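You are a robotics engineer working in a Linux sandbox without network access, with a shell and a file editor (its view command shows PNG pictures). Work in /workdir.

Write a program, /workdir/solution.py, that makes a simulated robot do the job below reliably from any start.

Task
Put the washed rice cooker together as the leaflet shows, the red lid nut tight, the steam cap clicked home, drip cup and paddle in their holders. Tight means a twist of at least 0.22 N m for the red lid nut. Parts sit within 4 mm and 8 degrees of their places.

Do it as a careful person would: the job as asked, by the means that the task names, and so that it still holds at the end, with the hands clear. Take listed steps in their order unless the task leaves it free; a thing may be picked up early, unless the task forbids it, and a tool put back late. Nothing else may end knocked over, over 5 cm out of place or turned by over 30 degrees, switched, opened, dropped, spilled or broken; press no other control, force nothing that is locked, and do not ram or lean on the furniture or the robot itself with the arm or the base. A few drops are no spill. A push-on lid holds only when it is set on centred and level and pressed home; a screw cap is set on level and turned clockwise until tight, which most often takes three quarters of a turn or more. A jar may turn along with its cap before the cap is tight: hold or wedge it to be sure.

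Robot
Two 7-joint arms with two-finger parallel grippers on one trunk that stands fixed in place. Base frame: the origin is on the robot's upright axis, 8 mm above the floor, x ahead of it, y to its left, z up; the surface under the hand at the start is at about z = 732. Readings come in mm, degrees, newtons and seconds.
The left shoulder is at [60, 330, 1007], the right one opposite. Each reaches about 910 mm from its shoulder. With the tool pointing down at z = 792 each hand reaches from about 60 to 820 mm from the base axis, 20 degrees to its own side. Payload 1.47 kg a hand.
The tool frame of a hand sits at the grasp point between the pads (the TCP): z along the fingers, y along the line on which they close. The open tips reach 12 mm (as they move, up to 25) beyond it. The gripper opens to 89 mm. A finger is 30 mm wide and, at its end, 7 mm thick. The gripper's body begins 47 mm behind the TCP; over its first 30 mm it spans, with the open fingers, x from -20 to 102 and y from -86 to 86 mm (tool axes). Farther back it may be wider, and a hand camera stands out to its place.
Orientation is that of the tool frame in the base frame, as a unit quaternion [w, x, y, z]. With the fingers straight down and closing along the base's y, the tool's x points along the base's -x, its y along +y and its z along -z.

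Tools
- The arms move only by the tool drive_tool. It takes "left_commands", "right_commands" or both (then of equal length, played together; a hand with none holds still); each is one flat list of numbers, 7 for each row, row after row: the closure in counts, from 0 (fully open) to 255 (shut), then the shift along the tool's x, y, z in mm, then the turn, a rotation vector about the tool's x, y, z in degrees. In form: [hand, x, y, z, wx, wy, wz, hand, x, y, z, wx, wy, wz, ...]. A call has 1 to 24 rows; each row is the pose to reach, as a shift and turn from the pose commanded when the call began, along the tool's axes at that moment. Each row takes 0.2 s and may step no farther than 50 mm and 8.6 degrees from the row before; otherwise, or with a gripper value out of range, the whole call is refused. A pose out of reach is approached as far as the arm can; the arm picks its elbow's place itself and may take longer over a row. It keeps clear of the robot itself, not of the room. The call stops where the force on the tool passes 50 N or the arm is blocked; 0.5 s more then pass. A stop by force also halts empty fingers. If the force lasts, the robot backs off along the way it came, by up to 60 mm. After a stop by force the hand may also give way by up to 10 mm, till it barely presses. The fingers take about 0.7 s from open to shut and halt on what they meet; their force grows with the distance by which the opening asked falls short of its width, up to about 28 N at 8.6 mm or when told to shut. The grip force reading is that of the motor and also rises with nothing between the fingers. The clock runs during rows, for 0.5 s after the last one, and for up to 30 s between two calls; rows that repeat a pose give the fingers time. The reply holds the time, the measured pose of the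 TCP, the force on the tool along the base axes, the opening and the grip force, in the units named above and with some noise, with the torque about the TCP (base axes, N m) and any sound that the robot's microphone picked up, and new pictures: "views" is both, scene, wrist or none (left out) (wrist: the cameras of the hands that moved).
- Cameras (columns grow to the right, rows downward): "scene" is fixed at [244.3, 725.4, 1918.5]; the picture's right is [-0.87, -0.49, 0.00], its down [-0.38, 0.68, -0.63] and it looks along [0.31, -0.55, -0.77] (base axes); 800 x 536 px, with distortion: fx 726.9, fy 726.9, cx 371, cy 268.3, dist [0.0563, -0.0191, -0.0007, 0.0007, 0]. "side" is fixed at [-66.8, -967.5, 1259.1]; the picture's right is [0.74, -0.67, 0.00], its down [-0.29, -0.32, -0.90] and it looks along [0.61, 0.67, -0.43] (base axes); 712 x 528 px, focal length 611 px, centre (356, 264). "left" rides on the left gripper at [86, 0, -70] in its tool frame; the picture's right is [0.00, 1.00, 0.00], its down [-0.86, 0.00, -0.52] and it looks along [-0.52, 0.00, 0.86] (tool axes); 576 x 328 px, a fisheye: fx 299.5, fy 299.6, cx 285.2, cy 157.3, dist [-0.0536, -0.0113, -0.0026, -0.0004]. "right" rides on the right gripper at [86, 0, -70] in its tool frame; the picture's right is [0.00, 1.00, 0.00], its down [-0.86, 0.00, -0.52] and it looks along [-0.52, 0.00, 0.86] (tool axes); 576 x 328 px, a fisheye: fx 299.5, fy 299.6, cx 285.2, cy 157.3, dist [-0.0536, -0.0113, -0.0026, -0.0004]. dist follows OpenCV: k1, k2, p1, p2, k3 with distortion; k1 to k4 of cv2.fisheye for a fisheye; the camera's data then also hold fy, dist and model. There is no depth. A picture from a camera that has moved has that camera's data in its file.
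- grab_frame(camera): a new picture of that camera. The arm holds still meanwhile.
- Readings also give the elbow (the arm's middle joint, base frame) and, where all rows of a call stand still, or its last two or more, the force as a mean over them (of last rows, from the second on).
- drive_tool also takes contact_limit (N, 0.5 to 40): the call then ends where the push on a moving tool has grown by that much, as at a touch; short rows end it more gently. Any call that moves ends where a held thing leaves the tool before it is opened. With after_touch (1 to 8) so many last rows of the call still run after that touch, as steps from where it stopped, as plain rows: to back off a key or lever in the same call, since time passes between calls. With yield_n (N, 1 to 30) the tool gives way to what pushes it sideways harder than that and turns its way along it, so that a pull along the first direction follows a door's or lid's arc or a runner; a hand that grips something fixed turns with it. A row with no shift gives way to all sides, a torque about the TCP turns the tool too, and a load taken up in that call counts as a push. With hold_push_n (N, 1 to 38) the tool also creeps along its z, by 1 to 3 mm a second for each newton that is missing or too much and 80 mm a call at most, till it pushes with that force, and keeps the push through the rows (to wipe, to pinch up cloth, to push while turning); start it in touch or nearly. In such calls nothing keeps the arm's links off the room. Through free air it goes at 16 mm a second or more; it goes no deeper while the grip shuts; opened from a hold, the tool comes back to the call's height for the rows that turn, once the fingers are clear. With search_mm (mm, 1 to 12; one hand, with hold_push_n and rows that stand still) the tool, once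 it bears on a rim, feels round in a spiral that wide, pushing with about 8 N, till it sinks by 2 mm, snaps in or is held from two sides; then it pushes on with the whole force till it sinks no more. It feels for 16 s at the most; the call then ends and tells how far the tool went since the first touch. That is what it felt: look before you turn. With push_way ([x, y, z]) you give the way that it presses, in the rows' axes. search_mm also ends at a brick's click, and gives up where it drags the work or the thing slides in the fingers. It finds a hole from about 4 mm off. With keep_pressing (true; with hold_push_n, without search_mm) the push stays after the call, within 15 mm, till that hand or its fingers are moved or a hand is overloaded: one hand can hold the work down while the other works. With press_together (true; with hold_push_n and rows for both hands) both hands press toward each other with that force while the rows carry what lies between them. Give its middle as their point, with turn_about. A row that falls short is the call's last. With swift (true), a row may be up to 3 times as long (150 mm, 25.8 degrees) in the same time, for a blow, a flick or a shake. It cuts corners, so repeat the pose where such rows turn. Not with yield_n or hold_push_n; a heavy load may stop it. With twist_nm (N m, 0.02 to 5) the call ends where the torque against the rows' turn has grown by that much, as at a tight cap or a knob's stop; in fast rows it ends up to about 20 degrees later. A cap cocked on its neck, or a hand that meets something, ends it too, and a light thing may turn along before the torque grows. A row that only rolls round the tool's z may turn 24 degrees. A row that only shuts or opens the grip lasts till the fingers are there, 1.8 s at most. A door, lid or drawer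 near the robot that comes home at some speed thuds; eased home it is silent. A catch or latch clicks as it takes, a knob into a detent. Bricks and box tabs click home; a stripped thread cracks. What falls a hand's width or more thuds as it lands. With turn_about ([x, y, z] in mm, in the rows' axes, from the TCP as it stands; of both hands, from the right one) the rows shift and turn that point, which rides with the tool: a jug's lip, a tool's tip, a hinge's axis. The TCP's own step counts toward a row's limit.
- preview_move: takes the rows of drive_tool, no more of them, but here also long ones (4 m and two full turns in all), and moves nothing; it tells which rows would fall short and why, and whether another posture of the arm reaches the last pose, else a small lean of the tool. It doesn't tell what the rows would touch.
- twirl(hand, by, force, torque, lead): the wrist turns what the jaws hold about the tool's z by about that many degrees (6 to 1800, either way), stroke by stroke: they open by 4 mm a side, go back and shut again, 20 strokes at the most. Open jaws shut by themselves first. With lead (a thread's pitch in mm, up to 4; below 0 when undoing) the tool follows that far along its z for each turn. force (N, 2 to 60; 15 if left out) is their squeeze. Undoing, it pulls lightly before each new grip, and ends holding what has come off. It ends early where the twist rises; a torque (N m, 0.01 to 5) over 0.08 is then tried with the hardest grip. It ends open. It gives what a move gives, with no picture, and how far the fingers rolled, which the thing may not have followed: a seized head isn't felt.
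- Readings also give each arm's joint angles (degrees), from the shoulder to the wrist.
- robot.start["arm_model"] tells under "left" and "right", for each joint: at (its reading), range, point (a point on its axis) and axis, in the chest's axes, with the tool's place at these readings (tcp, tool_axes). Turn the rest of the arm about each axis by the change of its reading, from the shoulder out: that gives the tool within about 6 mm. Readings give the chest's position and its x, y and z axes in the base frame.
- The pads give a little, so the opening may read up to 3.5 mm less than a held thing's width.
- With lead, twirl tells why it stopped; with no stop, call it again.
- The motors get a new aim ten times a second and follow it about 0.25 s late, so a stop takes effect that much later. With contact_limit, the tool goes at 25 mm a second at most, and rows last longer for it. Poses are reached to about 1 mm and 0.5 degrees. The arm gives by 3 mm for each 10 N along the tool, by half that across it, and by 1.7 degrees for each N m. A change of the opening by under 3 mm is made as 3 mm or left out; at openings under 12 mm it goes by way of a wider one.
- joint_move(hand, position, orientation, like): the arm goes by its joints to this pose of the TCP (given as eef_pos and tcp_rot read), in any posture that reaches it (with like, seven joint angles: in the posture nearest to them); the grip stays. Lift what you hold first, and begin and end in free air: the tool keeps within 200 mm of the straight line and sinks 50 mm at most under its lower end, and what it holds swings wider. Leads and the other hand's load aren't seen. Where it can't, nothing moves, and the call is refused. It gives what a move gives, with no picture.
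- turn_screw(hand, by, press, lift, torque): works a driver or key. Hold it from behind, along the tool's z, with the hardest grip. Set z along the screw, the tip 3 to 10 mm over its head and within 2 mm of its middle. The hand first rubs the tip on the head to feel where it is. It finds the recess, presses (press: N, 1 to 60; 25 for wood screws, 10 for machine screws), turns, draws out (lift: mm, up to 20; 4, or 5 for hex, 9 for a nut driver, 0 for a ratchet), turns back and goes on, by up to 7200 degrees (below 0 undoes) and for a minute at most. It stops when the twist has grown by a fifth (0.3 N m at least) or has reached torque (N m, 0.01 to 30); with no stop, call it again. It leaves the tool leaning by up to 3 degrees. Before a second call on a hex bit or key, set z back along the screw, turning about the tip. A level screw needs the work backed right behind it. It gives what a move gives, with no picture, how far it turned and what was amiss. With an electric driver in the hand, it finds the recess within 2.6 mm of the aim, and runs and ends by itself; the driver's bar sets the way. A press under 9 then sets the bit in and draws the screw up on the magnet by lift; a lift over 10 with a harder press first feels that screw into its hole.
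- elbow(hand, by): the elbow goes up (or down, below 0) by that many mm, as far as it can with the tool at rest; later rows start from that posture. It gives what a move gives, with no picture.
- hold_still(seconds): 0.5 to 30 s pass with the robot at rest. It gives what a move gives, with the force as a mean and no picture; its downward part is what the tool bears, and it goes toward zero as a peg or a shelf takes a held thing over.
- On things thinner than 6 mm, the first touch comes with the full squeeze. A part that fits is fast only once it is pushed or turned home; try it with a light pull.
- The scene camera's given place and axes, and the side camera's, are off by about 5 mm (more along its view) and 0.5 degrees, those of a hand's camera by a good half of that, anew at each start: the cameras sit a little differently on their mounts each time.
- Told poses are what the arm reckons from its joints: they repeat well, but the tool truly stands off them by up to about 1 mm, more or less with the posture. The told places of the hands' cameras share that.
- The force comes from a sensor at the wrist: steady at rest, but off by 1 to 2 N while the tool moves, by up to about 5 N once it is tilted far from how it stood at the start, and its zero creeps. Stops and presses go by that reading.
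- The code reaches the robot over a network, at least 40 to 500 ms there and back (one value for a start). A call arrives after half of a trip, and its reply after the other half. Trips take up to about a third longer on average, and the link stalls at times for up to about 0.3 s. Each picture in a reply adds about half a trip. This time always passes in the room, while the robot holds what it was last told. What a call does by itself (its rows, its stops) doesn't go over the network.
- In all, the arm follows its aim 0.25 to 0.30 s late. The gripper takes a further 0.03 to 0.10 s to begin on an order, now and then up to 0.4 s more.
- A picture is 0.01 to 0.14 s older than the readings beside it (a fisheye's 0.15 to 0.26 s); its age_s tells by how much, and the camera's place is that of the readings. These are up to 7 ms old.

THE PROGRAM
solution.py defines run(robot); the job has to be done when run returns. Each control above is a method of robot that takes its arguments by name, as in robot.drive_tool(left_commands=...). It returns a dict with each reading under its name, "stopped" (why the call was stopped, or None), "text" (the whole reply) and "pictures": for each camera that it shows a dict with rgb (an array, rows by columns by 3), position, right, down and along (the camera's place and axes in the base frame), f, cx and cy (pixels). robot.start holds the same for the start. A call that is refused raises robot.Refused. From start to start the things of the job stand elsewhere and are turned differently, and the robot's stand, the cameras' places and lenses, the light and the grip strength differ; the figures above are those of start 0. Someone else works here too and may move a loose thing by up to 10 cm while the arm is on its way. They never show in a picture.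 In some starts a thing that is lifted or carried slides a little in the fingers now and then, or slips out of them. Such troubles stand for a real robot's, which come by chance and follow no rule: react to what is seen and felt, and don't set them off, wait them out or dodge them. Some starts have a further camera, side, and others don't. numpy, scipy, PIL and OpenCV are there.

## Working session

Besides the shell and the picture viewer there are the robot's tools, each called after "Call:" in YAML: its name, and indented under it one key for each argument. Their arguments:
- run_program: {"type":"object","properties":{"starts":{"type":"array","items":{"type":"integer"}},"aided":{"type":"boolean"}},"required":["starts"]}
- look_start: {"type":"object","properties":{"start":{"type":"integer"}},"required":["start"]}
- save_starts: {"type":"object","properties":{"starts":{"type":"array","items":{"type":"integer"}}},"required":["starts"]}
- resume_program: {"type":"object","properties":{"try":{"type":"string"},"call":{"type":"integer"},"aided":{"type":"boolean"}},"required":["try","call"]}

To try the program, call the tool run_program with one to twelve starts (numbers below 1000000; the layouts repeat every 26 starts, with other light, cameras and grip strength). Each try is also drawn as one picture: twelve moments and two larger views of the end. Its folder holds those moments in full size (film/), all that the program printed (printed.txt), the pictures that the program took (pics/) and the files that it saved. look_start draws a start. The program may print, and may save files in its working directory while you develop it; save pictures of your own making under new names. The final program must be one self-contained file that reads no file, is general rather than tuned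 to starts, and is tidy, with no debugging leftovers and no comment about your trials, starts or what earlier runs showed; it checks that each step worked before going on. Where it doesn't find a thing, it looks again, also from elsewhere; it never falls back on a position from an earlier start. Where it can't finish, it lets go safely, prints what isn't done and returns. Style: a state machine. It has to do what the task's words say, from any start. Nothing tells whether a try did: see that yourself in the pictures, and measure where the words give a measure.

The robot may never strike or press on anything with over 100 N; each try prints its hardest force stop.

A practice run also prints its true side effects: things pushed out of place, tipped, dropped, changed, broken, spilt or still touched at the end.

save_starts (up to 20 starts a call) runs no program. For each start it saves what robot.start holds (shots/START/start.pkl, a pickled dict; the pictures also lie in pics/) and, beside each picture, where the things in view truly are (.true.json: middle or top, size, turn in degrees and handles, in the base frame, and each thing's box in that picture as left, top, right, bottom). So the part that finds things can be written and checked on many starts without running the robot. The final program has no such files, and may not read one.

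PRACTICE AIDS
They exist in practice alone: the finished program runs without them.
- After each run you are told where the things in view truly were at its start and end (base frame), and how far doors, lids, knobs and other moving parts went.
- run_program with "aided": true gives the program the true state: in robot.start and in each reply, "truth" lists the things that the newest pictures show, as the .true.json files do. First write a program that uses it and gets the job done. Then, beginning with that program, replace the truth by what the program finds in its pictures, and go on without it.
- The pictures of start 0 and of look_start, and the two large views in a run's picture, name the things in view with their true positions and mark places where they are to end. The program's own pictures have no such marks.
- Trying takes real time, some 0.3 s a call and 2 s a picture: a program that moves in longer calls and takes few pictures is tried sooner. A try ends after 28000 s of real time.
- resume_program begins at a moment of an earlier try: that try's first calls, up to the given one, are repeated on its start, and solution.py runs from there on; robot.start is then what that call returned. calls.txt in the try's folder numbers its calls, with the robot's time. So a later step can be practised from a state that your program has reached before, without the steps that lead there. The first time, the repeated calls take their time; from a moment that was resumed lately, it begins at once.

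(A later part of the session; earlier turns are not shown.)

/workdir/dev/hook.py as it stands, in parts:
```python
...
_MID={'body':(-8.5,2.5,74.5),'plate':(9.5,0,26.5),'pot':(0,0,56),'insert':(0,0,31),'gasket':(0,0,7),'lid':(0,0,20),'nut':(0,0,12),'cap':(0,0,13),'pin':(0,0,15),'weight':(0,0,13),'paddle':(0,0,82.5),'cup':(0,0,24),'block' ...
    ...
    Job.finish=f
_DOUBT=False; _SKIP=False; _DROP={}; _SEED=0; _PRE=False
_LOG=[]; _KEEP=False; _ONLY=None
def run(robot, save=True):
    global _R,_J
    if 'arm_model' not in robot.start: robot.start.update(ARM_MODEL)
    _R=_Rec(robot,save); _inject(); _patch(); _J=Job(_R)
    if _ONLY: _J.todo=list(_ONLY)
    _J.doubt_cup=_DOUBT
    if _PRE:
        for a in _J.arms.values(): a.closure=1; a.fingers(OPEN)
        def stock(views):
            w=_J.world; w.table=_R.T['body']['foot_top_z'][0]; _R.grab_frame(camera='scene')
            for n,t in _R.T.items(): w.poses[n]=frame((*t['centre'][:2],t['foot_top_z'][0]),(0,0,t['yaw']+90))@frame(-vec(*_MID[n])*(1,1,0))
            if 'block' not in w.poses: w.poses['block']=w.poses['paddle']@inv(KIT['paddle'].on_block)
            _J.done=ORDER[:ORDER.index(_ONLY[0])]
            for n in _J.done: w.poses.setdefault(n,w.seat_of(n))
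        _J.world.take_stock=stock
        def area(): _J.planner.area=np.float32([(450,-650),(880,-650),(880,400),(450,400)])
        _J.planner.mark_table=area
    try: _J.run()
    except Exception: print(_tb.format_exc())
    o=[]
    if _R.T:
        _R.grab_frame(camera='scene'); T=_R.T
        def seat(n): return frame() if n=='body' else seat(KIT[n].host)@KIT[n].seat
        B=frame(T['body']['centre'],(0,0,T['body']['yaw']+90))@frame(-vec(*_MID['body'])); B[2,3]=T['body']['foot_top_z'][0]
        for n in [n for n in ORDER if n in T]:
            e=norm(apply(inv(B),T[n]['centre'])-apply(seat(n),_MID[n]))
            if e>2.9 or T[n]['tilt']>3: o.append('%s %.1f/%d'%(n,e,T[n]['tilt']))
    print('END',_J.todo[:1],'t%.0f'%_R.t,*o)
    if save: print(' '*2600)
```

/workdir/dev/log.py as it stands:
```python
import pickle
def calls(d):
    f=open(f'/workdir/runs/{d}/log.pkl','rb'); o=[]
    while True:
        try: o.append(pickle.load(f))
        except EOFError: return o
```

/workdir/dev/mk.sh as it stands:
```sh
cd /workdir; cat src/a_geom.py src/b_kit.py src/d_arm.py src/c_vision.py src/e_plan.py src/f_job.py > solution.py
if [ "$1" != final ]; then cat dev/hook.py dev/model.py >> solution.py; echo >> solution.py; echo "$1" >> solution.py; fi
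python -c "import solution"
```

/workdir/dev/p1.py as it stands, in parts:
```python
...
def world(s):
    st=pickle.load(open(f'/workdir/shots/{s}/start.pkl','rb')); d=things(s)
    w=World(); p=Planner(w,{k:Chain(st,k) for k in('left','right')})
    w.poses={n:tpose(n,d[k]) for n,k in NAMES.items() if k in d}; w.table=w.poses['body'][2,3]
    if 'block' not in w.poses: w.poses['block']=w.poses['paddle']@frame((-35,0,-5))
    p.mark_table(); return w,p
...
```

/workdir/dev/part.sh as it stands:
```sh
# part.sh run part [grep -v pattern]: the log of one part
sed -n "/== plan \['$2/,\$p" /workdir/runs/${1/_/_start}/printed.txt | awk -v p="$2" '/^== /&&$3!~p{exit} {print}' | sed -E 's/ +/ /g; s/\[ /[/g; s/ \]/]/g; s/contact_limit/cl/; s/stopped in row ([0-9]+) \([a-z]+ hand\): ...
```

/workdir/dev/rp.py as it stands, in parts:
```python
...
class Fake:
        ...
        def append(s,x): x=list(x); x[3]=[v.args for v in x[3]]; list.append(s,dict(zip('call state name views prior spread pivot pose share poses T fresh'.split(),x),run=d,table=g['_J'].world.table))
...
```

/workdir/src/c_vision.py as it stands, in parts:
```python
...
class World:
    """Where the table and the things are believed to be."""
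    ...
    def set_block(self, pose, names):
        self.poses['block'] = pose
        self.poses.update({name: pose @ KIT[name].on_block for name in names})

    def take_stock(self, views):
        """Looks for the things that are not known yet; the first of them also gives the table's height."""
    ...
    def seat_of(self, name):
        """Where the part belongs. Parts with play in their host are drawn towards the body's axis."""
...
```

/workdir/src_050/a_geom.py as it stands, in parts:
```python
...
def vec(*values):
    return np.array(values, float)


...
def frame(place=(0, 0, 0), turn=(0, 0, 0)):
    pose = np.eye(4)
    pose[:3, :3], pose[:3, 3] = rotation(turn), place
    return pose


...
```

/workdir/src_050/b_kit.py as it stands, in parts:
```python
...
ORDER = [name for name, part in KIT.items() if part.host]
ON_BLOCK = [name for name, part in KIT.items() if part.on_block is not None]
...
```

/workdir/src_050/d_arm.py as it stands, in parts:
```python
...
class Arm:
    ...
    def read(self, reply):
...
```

Call:
run_program:
  starts: [142,143,144,145,146,147,148,149,150,151]
  aided: false

```text
start 142: the program ran to its end; ended at 996 s after 580 calls; force stops 0; side effects: none; picture: runs/052_start142/film.png
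truly, at the start (base frame, mm): rice cooker body middle [669.0, -167.0, 819.0], turned -90.0 degrees; inner pot middle [856.0, 116.0, 801.0], turned -95.0 degrees; steaming insert middle [630.0, 66.0, 776.0], turned -85.0 degrees; grey sealing gasket middle [589.0, -412.0, 752.0], turned -90.0 degrees; steel pressure plate middle [798.0, -426.0, 771.0], turned -89.0 degrees; cream lid shell middle [660.0, -626.0, 765.0], turned -89.0 degrees; pressure weight middle [489.0, 117.0, 758.0], turned -98.0 degrees; red float pin middle [488.0, 338.0, 765.0], turned -80.0 degrees; drip cup middle [795.0, -605.0, 769.0], turned -115.0 degrees; rice paddle middle [564.0, 326.0, 832.0], turned -80.0 degrees; red lid nut middle [630.0, 210.0, 756.0], turned -76.0 degrees; black steam cap middle [501.0, 295.0, 767.0], turned -80.0 degrees; draining block middle [531.0, 321.0, 766.0], turned -80.0 degrees
truly, at the end (base frame, mm): rice cooker body middle [669.0, -167.0, 819.0], turned -90.0 degrees; inner pot middle [679.0, -168.0, 836.0], turned -93.0 degrees; steaming insert middle [679.0, -168.0, 815.0], turned -88.0 degrees; grey sealing gasket middle [679.0, -169.0, 875.0], turned -108.0 degrees; steel pressure plate middle [687.0, -170.0, 902.0], turned -91.0 degrees; cream lid shell middle [678.0, -170.0, 905.0], turned -91.0 degrees; pressure weight middle [730.0, -171.0, 926.0], turned -128.0 degrees; red float pin middle [692.0, -118.0, 904.0], turned -121.0 degrees; drip cup middle [678.0, -41.0, 819.0], turned -90.0 degrees; rice paddle middle [677.0, -303.0, 857.0], turned 0.0 degrees; red lid nut middle [678.0, -170.0, 920.0], turned -117.0 degrees; black steam cap middle [689.0, -222.0, 910.0], turned 163.0 degrees; draining block middle [531.0, 321.0,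 766.0], turned -80.0 degrees
The inner pot is in place.
The steaming insert is in place.
The sealing gasket is in place.
The pressure plate is in place.
The lid shell is in place.
The red lid nut is in place.
The steam cap is in place.
The float pin is in place.
The pressure weight is in place.
The rice paddle is in place.
The drip cup is in place.

start 143: the program ran to its end; ended at 910 s after 581 calls; force stops 0; side effects: none; picture: runs/052_start143/film.png
truly, at the start (base frame, mm): rice cooker body middle [654.0, -176.0, 814.0], turned -86.0 degrees; inner pot middle [823.0, 131.0, 796.0], turned -87.0 degrees; steaming insert middle [530.0, 61.0, 771.0], turned -84.0 degrees; grey sealing gasket middle [514.0, -461.0, 747.0], turned -76.0 degrees; steel pressure plate middle [850.0, -426.0, 766.0], turned -82.0 degrees; cream lid shell middle [594.0, -683.0, 760.0], turned -93.0 degrees; pressure weight middle [607.0, 198.0, 753.0], turned -71.0 degrees; red float pin middle [555.0, 364.0, 760.0], turned -116.0 degrees; drip cup middle [797.0, -623.0, 764.0], turned -110.0 degrees; rice paddle middle [610.0, 309.0, 827.0], turned -116.0 degrees; red lid nut middle [403.0, 35.0, 751.0], turned -68.0 degrees; black steam cap middle [540.0, 321.0, 762.0], turned -116.0 degrees; draining block middle [580.0, 324.0, 761.0], turned -116.0 degrees
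truly, at the end (base frame, mm): rice cooker body middle [654.0, -176.0, 814.0], turned -86.0 degrees; inner pot middle [664.0, -175.0, 831.0], turned -87.0 degrees; steaming insert middle [663.0, -175.0, 810.0], turned -100.0 degrees; grey sealing gasket middle [663.0, -176.0, 870.0], turned -43.0 degrees; steel pressure plate middle [672.0, -175.0, 897.0], turned -87.0 degrees; cream lid shell middle [662.0, -175.0, 900.0], turned -87.0 degrees; pressure weight middle [715.0, -172.0, 921.0], turned -114.0 degrees; red float pin middle [672.0, -122.0, 899.0], turned -87.0 degrees; drip cup middle [653.0, -50.0, 814.0], turned -85.0 degrees; rice paddle middle [672.0, -310.0, 852.0], turned 4.0 degrees; red lid nut middle [663.0, -176.0, 915.0], turned -104.0 degrees; black steam cap middle [677.0, -226.0, 905.0], turned 157.0 degrees; draining block middle [580.0, 324.0, 761.0], turned -116.0 degrees
The inner pot is in place.
The steaming insert is in place.
The sealing gasket is in place.
The pressure plate is in place.
Trouble: the lid shell slipped out of the fingers
The lid shell is in place.
The red lid nut is in place.
The steam cap is in place.
The float pin is in place.
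The pressure weight is in place.
The rice paddle is in place.
The drip cup is in place.

start 144: the program ran to its end; ended at 894 s after 535 calls; force stops 0; side effects: none; picture: runs/052_start144/film.png
truly, at the start (base frame, mm): rice cooker body middle [662.0, -36.0, 820.0], turned -81.0 degrees; inner pot middle [907.0, 183.0, 802.0], turned -58.0 degrees; steaming insert middle [606.0, 211.0, 777.0], turned -82.0 degrees; grey sealing gasket middle [674.0, -295.0, 753.0], turned -84.0 degrees; steel pressure plate middle [898.0, -283.0, 772.0], turned -86.0 degrees; cream lid shell middle [677.0, -503.0, 766.0], turned -79.0 degrees; pressure weight middle [690.0, 324.0, 759.0], turned -98.0 degrees; red float pin middle [589.0, 468.0, 766.0], turned -102.0 degrees; drip cup middle [924.0, -428.0, 770.0], turned -45.0 degrees; rice paddle middle [656.0, 428.0, 833.0], turned -102.0 degrees; red lid nut middle [443.0, 175.0, 757.0], turned -49.0 degrees; black steam cap middle [585.0, 423.0, 768.0], turned -102.0 degrees
truly, at the end (base frame, mm): rice cooker body middle [662.0, -36.0, 820.0], turned -81.0 degrees; inner pot middle [671.0, -37.0, 837.0], turned -81.0 degrees; steaming insert middle [672.0, -37.0, 816.0], turned -103.0 degrees; grey sealing gasket middle [671.0, -37.0, 876.0], turned -106.0 degrees; steel pressure plate middle [681.0, -37.0, 903.0], turned -81.0 degrees; cream lid shell middle [672.0, -39.0, 906.0], turned -82.0 degrees; pressure weight middle [724.0, -30.0, 927.0], turned -165.0 degrees; red float pin middle [676.0, 15.0, 905.0], turned -157.0 degrees; drip cup middle [653.0, 89.0, 820.0], turned 99.0 degrees; rice paddle middle [691.0, -169.0, 858.0], turned 9.0 degrees; red lid nut middle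 [672.0, -38.0, 921.0], turned -92.0 degrees; black steam cap middle [691.0, -88.0, 911.0], turned 143.0 degrees; draining block middle [623.0, 435.0, 767.0], turned -101.0 degrees
The inner pot is in place.
The steaming insert is in place.
The sealing gasket is in place.
The pressure plate is in place.
The lid shell is in place.
The red lid nut is in place.
The steam cap is in place.
The float pin is in place.
The pressure weight is in place.
The rice paddle is in place.
The drip cup is in place.

start 145: the program ran to its end; ended at 695 s after 402 calls; force stops 0; side effects: none; picture: runs/052_start145/film.png
truly, at the start (base frame, mm): rice cooker body middle [641.0, 22.0, 808.0], turned -82.0 degrees; inner pot middle [924.0, 248.0, 789.0], turned -76.0 degrees; steaming insert middle [661.0, 261.0, 764.0], turned -83.0 degrees; grey sealing gasket middle [651.0, -248.0, 740.0], turned -68.0 degrees; steel pressure plate middle [887.0, -204.0, 760.0], turned -77.0 degrees; cream lid shell middle [707.0, -471.0, 753.0], turned -84.0 degrees; pressure weight middle [593.0, 389.0, 746.0], turned -93.0 degrees; red float pin middle [554.0, 494.0, 753.0], turned -61.0 degrees; drip cup middle [934.0, -373.0, 757.0], turned -59.0 degrees; rice paddle middle [631.0, 507.0, 821.0], turned -61.0 degrees; red lid nut middle [535.0, 310.0, 745.0], turned -98.0 degrees; black steam cap middle [580.0, 457.0, 756.0], turned -61.0 degrees
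truly, at the end (base frame, mm): 
The inner pot is in place.
The steaming insert is in place.
The sealing gasket is in place.
The pressure plate is in place.
The lid shell is in place.
Trouble: the left arm was stopped on its way: stopped in row 11 (left hand): the held thing left the tool; the commanded pose is now the measured one
Trouble: the left arm was stopped on its way: stopped in row 4 (left hand): the held thing left the tool; the commanded pose is now the measured one
Trouble: the fingers met something on their way to the red lid nut
Trouble: the fingers met something on their way to the red lid nut
Trouble: the fingers met something on their way to the red lid nut
Trouble: the fingers met something on their way to the red lid nut
Trouble: the fingers met something on their way to the red lid nut
Trouble: the fingers met something on their way to the red lid nut
Not done: red lid nut, steam cap, float pin, pressure weight, rice paddle, drip cup

start 146: the program ran to its end; ended at 909 s after 559 calls; force stops 0; side effects: none; picture: runs/052_start146/film.png
truly, at the start (base frame, mm): rice cooker body middle [681.0, -118.0, 807.0], turned -87.0 degrees; inner pot middle [806.0, 179.0, 788.0], turned -78.0 degrees; steaming insert middle [518.0, 111.0, 763.0], turned -87.0 degrees; grey sealing gasket middle [583.0, -404.0, 739.0], turned -87.0 degrees; steel pressure plate middle [839.0, -360.0, 759.0], turned -87.0 degrees; cream lid shell middle [657.0, -618.0, 752.0], turned -94.0 degrees; pressure weight middle [660.0, 234.0, 745.0], turned -118.0 degrees; red float pin middle [543.0, 411.0, 752.0], turned -95.0 degrees; drip cup middle [887.0, -493.0, 756.0], turned -109.0 degrees; rice paddle middle [614.0, 380.0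, 820.0], turned -95.0 degrees; red lid nut middle [439.0, 246.0, 744.0], turned -65.0 degrees; black steam cap middle [544.0, 365.0, 755.0], turned -95.0 degrees; draining block middle [581.0, 382.0, 753.0], turned -95.0 degrees
truly, at the end (base frame, mm): rice cooker body middle [681.0, -118.0, 807.0], turned -87.0 degrees; inner pot middle [690.0, -118.0, 823.0], turned -88.0 degrees; steaming insert middle [690.0, -118.0, 802.0], turned -100.0 degrees; grey sealing gasket middle [690.0, -119.0, 862.0], turned -55.0 degrees; steel pressure plate middle [699.0, -118.0, 890.0], turned -89.0 degrees; cream lid shell middle [689.0, -118.0, 892.0], turned -89.0 degrees; pressure weight middle [742.0, -117.0, 913.0], turned -146.0 degrees; red float pin middle [700.0, -65.0, 891.0], turned -59.0 degrees; drip cup middle [685.0, 7.0, 806.0], turned -88.0 degrees; rice paddle middle [696.0, -253.0, 845.0], turned 3.0 degrees; red lid nut middle [690.0, -118.0, 908.0], turned -118.0 degrees; black steam cap middle [702.0, -170.0, 897.0], turned 106.0 degrees; draining block middle [580.0, 383.0, 753.0], turned -95.0 degrees
The inner pot is in place.
The steaming insert is in place.
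The sealing gasket is in place.
The pressure plate is in place.
The lid shell is in place.
The red lid nut is in place.
The steam cap is in place.
The float pin is in place.
The pressure weight is in place.
The rice paddle is in place.
The drip cup is in place.

start 147: the program ran to its end; ended at 896 s after 540 calls; force stops 0; side effects: none; picture: runs/052_start147/film.png
truly, at the start (base frame, mm): rice cooker body middle [646.0, -34.0, 813.0], turned -88.0 degrees; inner pot middle [924.0, 218.0, 794.0], turned -63.0 degrees; steaming insert middle [648.0, 226.0, 769.0], turned -83.0 degrees; grey sealing gasket middle [554.0, -314.0, 745.0], turned -86.0 degrees; steel pressure plate middle [864.0, -274.0, 765.0], turned -86.0 degrees; cream lid shell middle [676.0, -526.0, 758.0], turned -61.0 degrees; pressure weight middle [509.0, 226.0, 752.0], turned -103.0 degrees; red float pin middle [489.0, 430.0, 758.0], turned -50.0 degrees; drip cup middle [878.0, -400.0, 762.0], turned -89.0 degrees; rice paddle middle [561.0, 458.0, 826.0], turned -50.0 degrees; red lid nut middle [500.0, 295.0, 750.0], turned -88.0 degrees; black steam cap middle [522.0, 399.0, 761.0], turned -50.0 degrees; draining block middle [535.0, 437.0, 759.0], turned -50.0 degrees
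truly, at the end (base frame, mm): rice cooker body middle [646.0, -34.0, 813.0], turned -88.0 degrees; inner pot middle [657.0, -36.0, 829.0], turned -89.0 degrees; steaming insert middle [656.0, -36.0, 808.0], turned -97.0 degrees; grey sealing gasket middle [656.0, -36.0, 868.0], turned -116.0 degrees; steel pressure plate middle [666.0, -35.0, 896.0], turned -89.0 degrees; cream lid shell middle [656.0, -35.0, 898.0], turned -89.0 degrees; pressure weight middle [709.0, -34.0, 920.0], turned -116.0 degrees; red float pin middle [667.0, 18.0, 897.0], turned -45.0 degrees; drip cup middle [650.0, 92.0, 812.0], turned 93.0 degrees; rice paddle middle [658.0, -169.0, 851.0], turned 1.0 degrees; red lid nut middle [656.0, -35.0, 914.0], turned -128.0 degrees; black steam cap middle [669.0, -87.0, 903.0], turned 166.0 degrees; draining block middle [535.0, 437.0, 759.0], turned -50.0 degrees
The inner pot is in place.
The steaming insert is in place.
Trouble: the sealing gasket slipped out of the fingers
The sealing gasket is in place.
The pressure plate is in place.
The lid shell is in place.
The red lid nut is in place.
The steam cap is in place.
The float pin is in place.
The pressure weight is in place.
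The rice paddle is in place.
The drip cup is in place.

start 148: the program ran to its end; ended at 869 s after 517 calls; force stops 0; side effects: none; picture: runs/052_start148/film.png
truly, at the start (base frame, mm): rice cooker body middle [651.0, -186.0, 822.0], turned -98.0 degrees; inner pot middle [850.0, 88.0, 803.0], turned -95.0 degrees; steaming insert middle [560.0, 68.0, 778.0], turned -93.0 degrees; grey sealing gasket middle [553.0, -438.0, 754.0], turned -92.0 degrees; steel pressure plate middle [798.0, -460.0, 774.0], turned -96.0 degrees; cream lid shell middle [560.0, -658.0, 767.0], turned -100.0 degrees; pressure weight middle [677.0, 95.0, 761.0], turned -101.0 degrees; red float pin middle [592.0, 356.0, 767.0], turned -110.0 degrees; drip cup middle [820.0, -603.0, 771.0], turned -90.0 degrees; rice paddle middle [652.0, 307.0, 835.0], turned -110.0 degrees; red lid nut middle [724.0, 147.0, 759.0], turned -97.0 degrees; black steam cap middle [581.0, 312.0, 770.0], turned -110.0 degrees; draining block middle [621.0, 319.0, 768.0], turned -110.0 degrees
truly, at the end (base frame, mm): rice cooker body middle [651.0, -186.0, 822.0], turned -98.0 degrees; inner pot middle [658.0, -188.0, 838.0], turned -103.0 degrees; steaming insert middle [660.0, -189.0, 817.0], turned -121.0 degrees; grey sealing gasket middle [658.0, -189.0, 877.0], turned -73.0 degrees; steel pressure plate middle [668.0, -191.0, 905.0], turned -99.0 degrees; cream lid shell middle [659.0, -190.0, 907.0], turned -99.0 degrees; pressure weight middle [710.0, -198.0, 929.0], turned -125.0 degrees; red float pin middle [678.0, -141.0, 906.0], turned -84.0 degrees; drip cup middle [678.0, -63.0, 821.0], turned -98.0 degrees; rice paddle middle [640.0, -322.0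, 860.0], turned -8.0 degrees; red lid nut middle [658.0, -190.0, 923.0], turned 157.0 degrees; black steam cap middle [663.0, -243.0, 912.0], turned -99.0 degrees; draining block middle [620.0, 319.0, 768.0], turned -110.0 degrees
The inner pot is in place.
The steaming insert is in place.
The sealing gasket is in place.
The pressure plate is in place.
The lid shell is in place.
The red lid nut is in place.
The steam cap is in place.
The float pin is in place.
The pressure weight is in place.
The rice paddle is in place.
The drip cup is in place.

start 149: the program ran to its end; ended at 824 s after 487 calls; force stops 0; side effects: none; picture: runs/052_start149/film.png
truly, at the start (base frame, mm): rice cooker body middle [726.0, -207.0, 824.0], turned -101.0 degrees; inner pot middle [887.0, 74.0, 806.0], turned -84.0 degrees; steaming insert middle [658.0, 47.0, 781.0], turned -87.0 degrees; grey sealing gasket middle [578.0, -445.0, 757.0], turned -102.0 degrees; steel pressure plate middle [811.0, -477.0, 776.0], turned -100.0 degrees; cream lid shell middle [599.0, -671.0, 770.0], turned -106.0 degrees; pressure weight middle [703.0, 209.0, 763.0], turned -125.0 degrees; red float pin middle [675.0, 329.0, 770.0], turned -101.0 degrees; drip cup middle [859.0, -625.0, 774.0], turned -94.0 degrees; rice paddle middle [743.0, 290.0, 837.0], turned -101.0 degrees; red lid nut middle [551.0, 178.0, 762.0], turned -75.0 degrees; black steam cap middle [672.0, 284.0, 773.0], turned -101.0 degrees; draining block middle [710.0, 296.0, 771.0], turned -101.0 degrees
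truly, at the end (base frame, mm): rice cooker body middle [726.0, -207.0, 824.0], turned -101.0 degrees; inner pot middle [734.0, -211.0, 841.0], turned -102.0 degrees; steaming insert middle [734.0, -211.0, 820.0], turned -114.0 degrees; grey sealing gasket middle [734.0, -210.0, 880.0], turned -39.0 degrees; steel pressure plate middle [743.0, -211.0, 907.0], turned -101.0 degrees; cream lid shell middle [733.0, -209.0, 910.0], turned -102.0 degrees; pressure weight middle [785.0, -219.0, 931.0], turned 162.0 degrees; red float pin middle [756.0, -160.0, 909.0], turned -57.0 degrees; drip cup middle [757.0, -85.0, 824.0], turned 80.0 degrees; rice paddle middle [708.0, -341.0, 862.0], turned -11.0 degrees; red lid nut middle [733.0, -210.0, 926.0], turned -162.0 degrees; black steam cap middle [735.0, -262.0, 915.0], turned -71.0 degrees
The inner pot is in place.
The steaming insert is in place.
The sealing gasket is in place.
The pressure plate is in place.
The lid shell is in place.
The red lid nut is in place.
The steam cap is in place.
The float pin is in place.
The pressure weight is in place.
The rice paddle is in place.
The drip cup is in place.

start 150: the program ran to its end; ended at 1405 s after 746 calls; force stops 0; side effects: none; picture: runs/052_start150/film.png
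truly, at the start (base frame, mm): rice cooker body middle [680.0, -120.0, 815.0], turned -92.0 degrees; inner pot middle [869.0, 182.0, 796.0], turned -69.0 degrees; steaming insert middle [642.0, 117.0, 771.0], turned -95.0 degrees; grey sealing gasket middle [602.0, -386.0, 747.0], turned -98.0 degrees; steel pressure plate middle [821.0, -375.0, 767.0], turned -86.0 degrees; cream lid shell middle [581.0, -589.0, 760.0], turned -92.0 degrees; pressure weight middle [718.0, 257.0, 754.0], turned -75.0 degrees; red float pin middle [586.0, 401.0, 760.0], turned -104.0 degrees; drip cup middle [758.0, -551.0, 764.0], turned -127.0 degrees; rice paddle middle [652.0, 359.0, 828.0], turned -104.0 degrees; red lid nut middle [448.0, 126.0, 752.0], turned -65.0 degrees; black steam cap middle [580.0, 356.0, 763.0], turned -104.0 degrees
truly, at the end (base frame, mm): rice cooker body middle [680.0, -120.0, 815.0], turned -92.0 degrees; inner pot middle [689.0, -123.0, 831.0], turned -92.0 degrees; steaming insert middle [689.0, -123.0, 810.0], turned -127.0 degrees; grey sealing gasket middle [689.0, -123.0, 870.0], turned -117.0 degrees; steel pressure plate middle [699.0, -124.0, 898.0], turned -92.0 degrees; cream lid shell middle [689.0, -123.0, 900.0], turned -91.0 degrees; pressure weight middle [741.0, -124.0, 922.0], turned -115.0 degrees; red float pin middle [702.0, -71.0, 899.0], turned -76.0 degrees; drip cup middle [691.0, 5.0, 814.0], turned 88.0 degrees; rice paddle middle [685.0, -256.0, 853.0], turned -1.0 degrees; red lid nut middle [689.0, -124.0, 916.0], turned -103.0 degrees; black steam cap middle [699.0, -175.0, 905.0], turned -77.0 degrees; draining block middle [619.0, 367.0, 761.0], turned -104.0 degrees
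The inner pot is in place.
The steaming insert is in place.
Trouble: the right arm was stopped on its way: stopped in row 7 (right hand): the held thing left the tool; the commanded pose is now the measured one
The sealing gasket is in place.
The pressure plate is in place.
The lid shell is in place.
The red lid nut is in place.
The steam cap is in place.
The float pin is in place.
Trouble: the left arm was stopped on its way: stopped in row 6 (left hand): the held thing left the tool; the commanded pose is now the measured one
The pressure weight is in place.
The rice paddle is in place.
Trouble: the right arm was stopped on its way: stopped in row 5 (right hand): the held thing left the tool; the commanded pose is now the measured one
Trouble: the drip cup slipped out of the fingers
Trouble: the drip cup slipped out of the fingers
The drip cup is in place.

start 151: the program ran to its end; ended at 974 s after 475 calls; force stops 0; side effects: none; picture: runs/052_start151/film.png
truly, at the start (base frame, mm): rice cooker body middle [704.0, -122.0, 807.0], turned -92.0 degrees; inner pot middle [888.0, 138.0, 788.0], turned -95.0 degrees; steaming insert middle [586.0, 123.0, 763.0], turned -99.0 degrees; grey sealing gasket middle [606.0, -385.0, 739.0], turned -92.0 degrees; steel pressure plate middle [843.0, -382.0, 759.0], turned -96.0 degrees; cream lid shell middle [599.0, -623.0, 752.0], turned -83.0 degrees; pressure weight middle [708.0, 241.0, 746.0], turned -111.0 degrees; red float pin middle [621.0, 413.0, 752.0], turned -90.0 degrees; drip cup middle [779.0, -560.0, 756.0], turned -73.0 degrees; rice paddle middle [694.0, 387.0, 820.0], turned -90.0 degrees; red lid nut middle [581.0, 242.0, 744.0], turned -108.0 degrees; black steam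 cap middle [626.0, 368.0, 755.0], turned -90.0 degrees; draining block middle [661.0, 388.0, 753.0], turned -90.0 degrees
truly, at the end (base frame, mm): rice cooker body middle [704.0, -122.0, 807.0], turned -92.0 degrees; inner pot middle [714.0, -124.0, 823.0], turned -92.0 degrees; steaming insert middle [714.0, -124.0, 802.0], turned -130.0 degrees; grey sealing gasket middle [714.0, -124.0, 862.0], turned -34.0 degrees; steel pressure plate middle [723.0, -125.0, 890.0], turned -92.0 degrees; cream lid shell middle [713.0, -125.0, 892.0], turned -92.0 degrees; pressure weight middle [766.0, -126.0, 914.0], turned 143.0 degrees; red float pin middle [727.0, -73.0, 891.0], turned -63.0 degrees; drip cup middle [718.0, 3.0, 806.0], turned 88.0 degrees; rice paddle middle [710.0, -257.0, 845.0], turned -2.0 degrees; red lid nut middle [713.0, -125.0, 908.0], turned -149.0 degrees; black steam cap middle [723.0, -178.0, 897.0], turned 118.0 degrees; draining block middle [661.0, 388.0, 753.0], turned -90.0 degrees
The inner pot is in place.
The steaming insert is in place.
The sealing gasket is in place.
The pressure plate is in place.
The lid shell is in place.
The red lid nut is in place.
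The steam cap is in place.
The float pin is in place.
The pressure weight is in place.
Trouble: the left arm was stopped on its way: stopped in row 6 (left hand): the held thing left the tool; the commanded pose is now the measured one
The rice paddle is in place.
The drip cup is in place.
```

View /workdir/runs/052_start145/film.png

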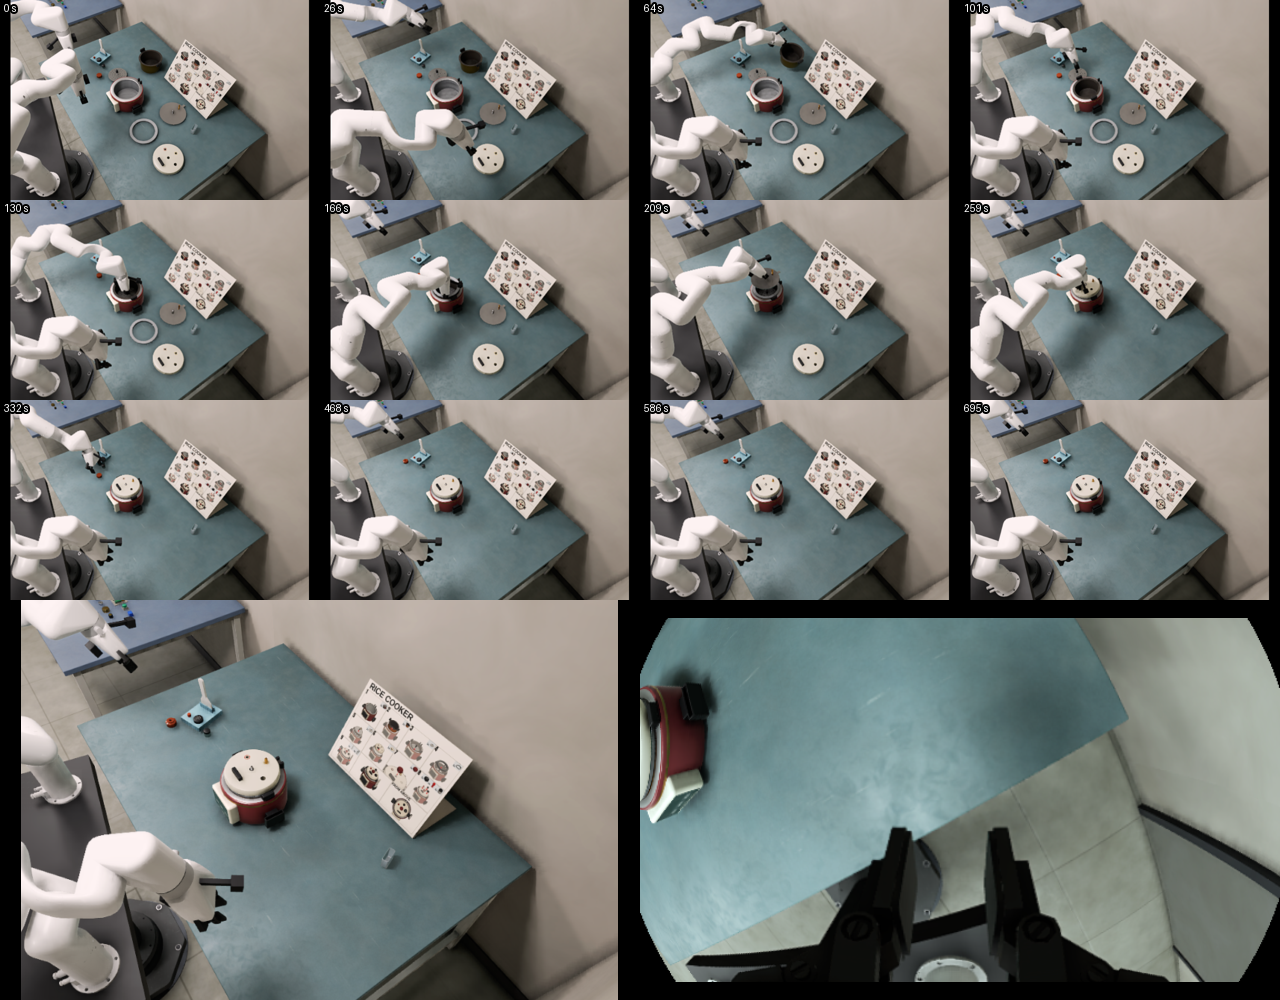

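```bash
cd /workdir/runs/052_start145; ls; ls pics | tail -50 | tr '\n' ' '; head -c 600 calls.txt; ls ../052_start142
```

```text
calls.txt
film
film.png
pics
printed.txt
solution.py
329_left.json 329_left.png 332_left.json 332_left.png 337_left.json 337_left.png 340_left.json 340_left.png 355_left.json 355_left.png 358_left.json 358_left.png 361_left.json 361_left.png 364_left.json 364_left.png 367_left.json 367_left.png 372_left.json 372_left.png 375_left.json 375_left.png 391_left.json 391_left.png 394_left.json 394_left.png 397_left.json 397_left.png 400_left.json 400_left.png 403_left.json 403_left.png 408_left.json 408_left.png 411_left.json 411_left.png 422_left.json 422_left.png 425_left.json 425_left.png 429_left.json 429_left.png 432_left.json 432_left.png 435_left.json 435_left.png 439_left.json 439_left.png 442_left.json 442_left.png 1 4.8 s joint_move
2 5.9 s hold_still
3 5.9 s grab_frame
4 7.4 s joint_move
5 8.5 s hold_still
6 8.5 s grab_frame
7 10.9 s joint_move
8 12.0 s hold_still
9 12.0 s grab_frame
10 14.4 s joint_move
11 15.5 s hold_still
12 15.5 s grab_frame
13 20.4 s joint_move
14 21.4 s hold_still
15 21.4 s grab_frame
16 23.1 s joint_move
17 24.2 s hold_still
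18 24.2 s grab_frame
19 26.0 s joint_move
20 27.0 s hold_still
21 27.1 s grab_frame
22 28.6 s joint_move
23 29.6 s hold_still
24 29.7 s grab_frame
25 44.5 s joint_move
26 46.7 s joint_move
27 47.8 s hold_still
28 47.8 s grab_frame
29 49.1 s drive_tool
30 50.calls.txt
film
film.png
pics
printed.txt
solution.py
```

```bash
cd /workdir/dev; cat > up.py <<'E'
"""python up.py run pic pic ... : the run's own saved pictures"""
import sys,glob,cv2,numpy as np
d='/workdir/runs/'+sys.argv[1].replace('_','_start')+'/pics/'; T=[]
for n in sys.argv[2:]:
    im=cv2.imread(glob.glob(d+'%03d_*.png'%int(n))[0]); cv2.putText(im,n,(5,15),0,.5,(255,0,255)); T.append(im)
T+=[T[0]*0]*(len(T)%2)
cv2.imwrite('a.png',np.vstack([np.hstack(T[i:i+2]) for i in range(0,len(T),2)]))
E
python up.py 052_145 400 403 408 411; grep -n . ../runs/052_start145/calls.txt | sed -n 195,290p | cut -d: -f2 | awk '{printf "%s:%s:%s ", $1,$2,substr($4,1,1)}'; ls ../runs/052_start145/pics | grep png | tr '\n' ' ' | sed 's/_left.png//g; s/_right.png/r/g'
```

```text
195:324.2:g 196:331.8:j 197:332.9:h 198:332.9:g 199:334.2:d 200:335.2:d 201:335.9:d 202:336.7:d 203:339.1:d 204:339.9:d 205:340.7:d 206:341.5:d 207:342.3:d 208:343.1:d 209:344.1:d 210:344.9:d 211:348.1:d 212:350.8:d 213:352.0:d 214:353.2:d 215:354.8:d 216:356.6:j 217:357.6:d 218:358.6:h 219:358.6:g 220:361.9:j 221:363.0:h 222:363.0:g 223:368.7:j 224:369.8:h 225:369.8:g 226:373.9:j 227:375.0:h 228:375.1:g 229:378.8:j 230:379.8:h 231:379.9:g 232:386.2:j 233:387.4:j 234:388.4:h 235:388.4:g 236:396.9:j 237:397.9:h 238:397.9:g 239:399.2:d 240:400.2:d 241:401.0:d 242:401.8:d 243:402.6:d 244:403.4:d 245:404.2:d 246:406.6:d 247:407.7:d 248:409.3:d 249:413.0:j 250:414.0:d 251:415.1:h 252:415.1:g 253:418.4:j 254:419.4:h 255:419.5:g 256:425.2:j 257:426.3:h 258:426.3:g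 259:431.7:j 260:432.8:h 261:432.8:g 262:436.5:j 263:437.6:h 264:437.6:g 265:443.9:j 266:444.9:j 267:445.9:h 268:446.0:g 269:454.4:j 270:455.5:h 271:455.5:g 272:456.8:d 273:457.8:d 274:460.0:d 275:461.0:d 276:462.6:d 277:466.4:j 278:467.6:d 279:468.6:h 280:468.8:g 281:472.1:j 282:473.1:h 283:473.2:g 284:478.9:j 285:480.0:h 286:480.0:g 287:486.1:j 288:487.2:h 289:487.2:g 290:490.9:j 000 000r 000_scene.png 000_side.png 004 007 011 014 018r 021r 025r 028r 033 051 070 075 089 099 105r 118r 127r 133 139r 152r 163r 168r 182r 192r 196 211 214 217 221 224 228 232 254 257 261 264 267 271 275 289 293 296 299 302 307 310 320 323 326 329 332 337 340 355 358 361 364 367 372 375 391 394 397 400 403 408 411 422 425 429 432 435 439 442 
```

View /workdir/dev/a.png

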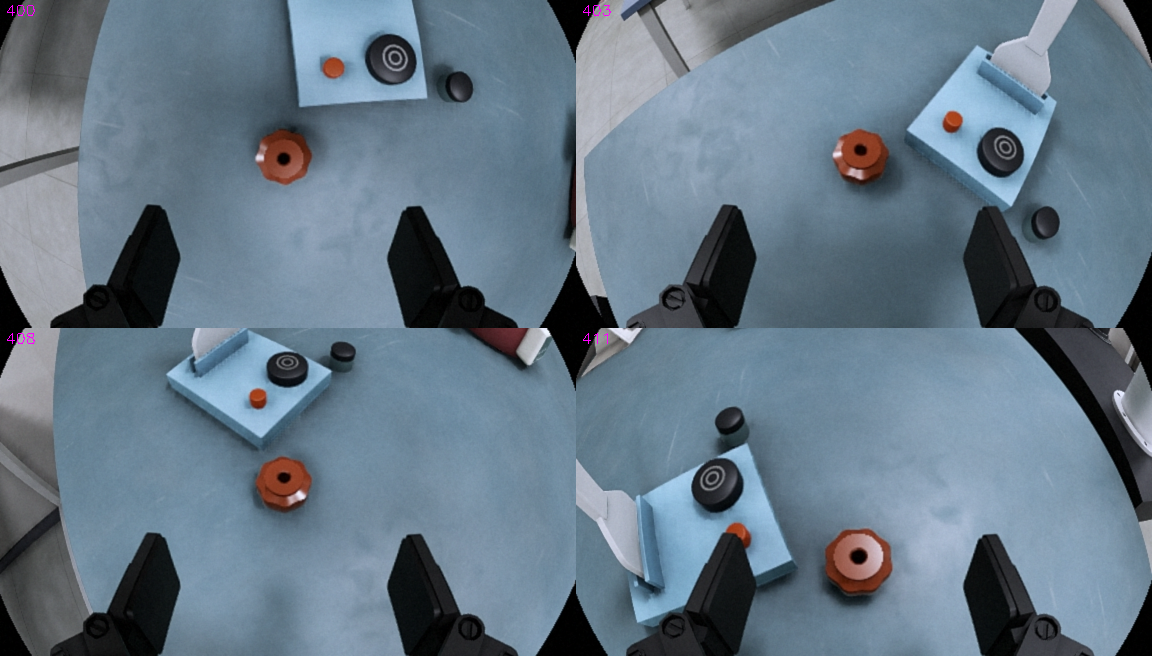

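```bash
cd /workdir; cp -r src src_052; bash dev/mk.sh "_PRE=True; _ONLY=ORDER[5:6]"
```

```text
(no output)
```

Call:
resume_program:
  try: "052_start145"
  call: 250
  aided: true

```text
start 145: the program ran to its end; ended at 441 s after 26 calls; force stops 0; side effects: none; picture: runs/053_start145/film.png
truly, at the start (base frame, mm): rice cooker body middle [641.0, 22.0, 808.0], turned -82.0 degrees; inner pot middle [924.0, 248.0, 789.0], turned -76.0 degrees; steaming insert middle [661.0, 261.0, 764.0], turned -83.0 degrees; grey sealing gasket middle [651.0, -248.0, 740.0], turned -68.0 degrees; steel pressure plate middle [887.0, -204.0, 760.0], turned -77.0 degrees; cream lid shell middle [707.0, -471.0, 753.0], turned -84.0 degrees; pressure weight middle [593.0, 389.0, 746.0], turned -93.0 degrees; red float pin middle [554.0, 494.0, 753.0], turned -61.0 degrees; drip cup middle [934.0, -373.0, 757.0], turned -59.0 degrees; rice paddle middle [631.0, 507.0, 821.0], turned -61.0 degrees; red lid nut middle [535.0, 310.0, 745.0], turned -98.0 degrees; black steam cap middle [580.0, 457.0, 756.0], turned -61.0 degrees
truly, at the end (base frame, mm):
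```

```bash
cd /workdir; cut -c1-200 runs/053_start145/printed.txt | tail -22; cd dev; python - <<'E'
from log import calls
C=calls('053_start145')
print([ (k,len(r.get('truth',[])) if 'truth' in r else None) for k,kw,r in C if not isinstance(r,str)][:12])
E
```

```text
      .18 r J [ 12  -3   6 108  -7  56  21]  [ 580.3 -179.6 1080.4] F [ 0.9 -0.1 -0.1] T-0.01 w 88.8 
      .21 r J [ -5  -3 -13 108   7  56 -21]  [ 580.  -480.2 1080.4] F [ 0.6 -0.2 -0.7] T0.00 w 88.8 
      .24 r J [-15   4   0 112  28  22 -37]  [ 680.1 -479.9 1080.6] F [ 1.  -0.6 -0.2] T0.05 w 88.8 
Traceback (most recent call last):
  File "solution.py", line 2074, in run
    try: _J.run()
         ~~~~~~^^
  File "solution.py", line 1441, in run
    state = state()
  File "solution.py", line 2022, in g
    n0=s.todo[0] if s.todo else None; r=f(s,*a)
                                        ~^^^^^^
  File "solution.py", line 1469, in survey
    self.world.take_stock(views)
    ~~~~~~~~~~~~~~~~~~~~~^^^^^^^
  File "solution.py", line 2066, in stock
    w=_J.world; w.table=_R.T['body']['foot_top_z'][0]; _R.grab_frame(camera='scene')
                        ~~~~^^^^^^^^
KeyError: 'body'

END ['nut'] t441
                                                                                                                                                                                                        
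[('start', 0), ('drive_tool', 0), ('drive_tool', 0), ('joint_move', 0), ('hold_still', 0), ('grab_frame', 0), ('joint_move', 0), ('hold_still', 0), ('grab_frame', 0), ('joint_move', 0), ('hold_still', 0), ('grab_frame', 0)]
```

```bash
cd /workdir; python - <<'E'
s=open('dev/hook.py').read()
s=s.replace("""        _J.world.take_stock=stock
""","""        def stock2(views):
            w=_J.world; w.table=_KNOWN.pop('table')
            for n,(x,y,yaw) in _KNOWN.items(): w.poses[n]=frame((x,y,w.table),(0,0,yaw+90))@frame(-vec(*_MID[n])*(1,1,0))
            _J.done=ORDER[:ORDER.index(_ONLY[0])]
            for n in _J.done: w.poses.setdefault(n,w.seat_of(n))
            World.take_stock(w,views)
        _J.world.take_stock=stock2 if _KNOWN else stock
""").replace("_DOUBT=False;","_KNOWN=None; _DOUBT=False;")
open('dev/hook.py','w').write(s)
E
bash dev/mk.sh "_PRE=True; _ONLY=ORDER[5:6]; ATTEMPTS=4; _KNOWN=dict(table=733.2,body=(641,22,-82),nut=(520,380,0))"
```

```text
(no output)
```

Call:
resume_program:
  try: "052_start145"
  call: 250
  aided: true

```text
start 145: the program ran to its end; ended at 468 s after 39 calls; force stops 0; side effects: none; picture: runs/054_start145/film.png
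truly, at the start (base frame, mm): rice cooker body middle [641.0, 22.0, 808.0], turned -82.0 degrees; inner pot middle [924.0, 248.0, 789.0], turned -76.0 degrees; steaming insert middle [661.0, 261.0, 764.0], turned -83.0 degrees; grey sealing gasket middle [651.0, -248.0, 740.0], turned -68.0 degrees; steel pressure plate middle [887.0, -204.0, 760.0], turned -77.0 degrees; cream lid shell middle [707.0, -471.0, 753.0], turned -84.0 degrees; pressure weight middle [593.0, 389.0, 746.0], turned -93.0 degrees; red float pin middle [554.0, 494.0, 753.0], turned -61.0 degrees; drip cup middle [934.0, -373.0, 757.0], turned -59.0 degrees; rice paddle middle [631.0, 507.0, 821.0], turned -61.0 degrees; red lid nut middle [535.0, 310.0, 745.0], turned -98.0 degrees; black steam cap middle [580.0, 457.0, 756.0], turned -61.0 degrees
truly, at the end (base frame, mm):
```

```bash
cd /workdir; bash dev/part.sh 054_145 nut NOTHING 200 | tail -n +8 | head -60
```

```text
(no output)
```

```bash
cd /workdir; cut -c1-170 runs/054_start145/printed.txt | grep -v ' J ' | tail -22
```

```text
== look_again ['nut'] call 26 t 441 cpu 7
Traceback (most recent call last):
  File "solution.py", line 2080, in run
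    try: _J.run()
         ~~~~~~^^
  File "solution.py", line 1441, in run
    state = state()
  File "solution.py", line 2022, in g
    n0=s.todo[0] if s.todo else None; r=f(s,*a)
                                        ~^^^^^^
  File "solution.py", line 1476, in look_again
    self.world.take_stock([view for place in TABLE_TOUR[first:first + 2]
    ~~~~~~~~~~~~~~~~~~~~~^^^^^^^^^^^^^^^^^^^^^^^^^^^^^^^^^^^^^^^^^^^^^^^
  File "solution.py", line 2072, in stock2
    w=_J.world; w.table=_KNOWN.pop('table')
                        ~~~~~~~~~~^^^^^^^^^
KeyError: 'table'

END ['nut'] t468
                                                                                                                                                                          
```

```bash
cd /workdir; python - <<'E'
s=open('dev/hook.py').read()
s=s.replace("""            World.take_stock(w,views)
""","""            w.set_block(w.poses['block'],[n for n in ON_BLOCK if n not in w.poses])
""")
open('dev/hook.py','w').write(s)
E
bash dev/mk.sh "_PRE=True; _ONLY=ORDER[5:6]; ATTEMPTS=4; _KNOWN=dict(table=733.2,body=(641,22,-82),nut=(520,380,0),block=(601.1,491.5,-61),weight=(593,389,0),cup=(934,-373,-59))"
```

```text
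(no output)
```

Call:
resume_program:
  try: "052_start145"
  call: 250
  aided: true

```text
start 145: the program ran to its end; ended at 613 s after 115 calls; force stops 0; side effects: none; picture: runs/055_start145/film.png
truly, at the start (base frame, mm): rice cooker body middle [641.0, 22.0, 808.0], turned -82.0 degrees; inner pot middle [924.0, 248.0, 789.0], turned -76.0 degrees; steaming insert middle [661.0, 261.0, 764.0], turned -83.0 degrees; grey sealing gasket middle [651.0, -248.0, 740.0], turned -68.0 degrees; steel pressure plate middle [887.0, -204.0, 760.0], turned -77.0 degrees; cream lid shell middle [707.0, -471.0, 753.0], turned -84.0 degrees; pressure weight middle [593.0, 389.0, 746.0], turned -93.0 degrees; red float pin middle [554.0, 494.0, 753.0], turned -61.0 degrees; drip cup middle [934.0, -373.0, 757.0], turned -59.0 degrees; rice paddle middle [631.0, 507.0, 821.0], turned -61.0 degrees; red lid nut middle [535.0, 310.0, 745.0], turned -98.0 degrees; black steam cap middle [580.0, 457.0, 756.0], turned -61.0 degrees
truly, at the end (base frame, mm):
```

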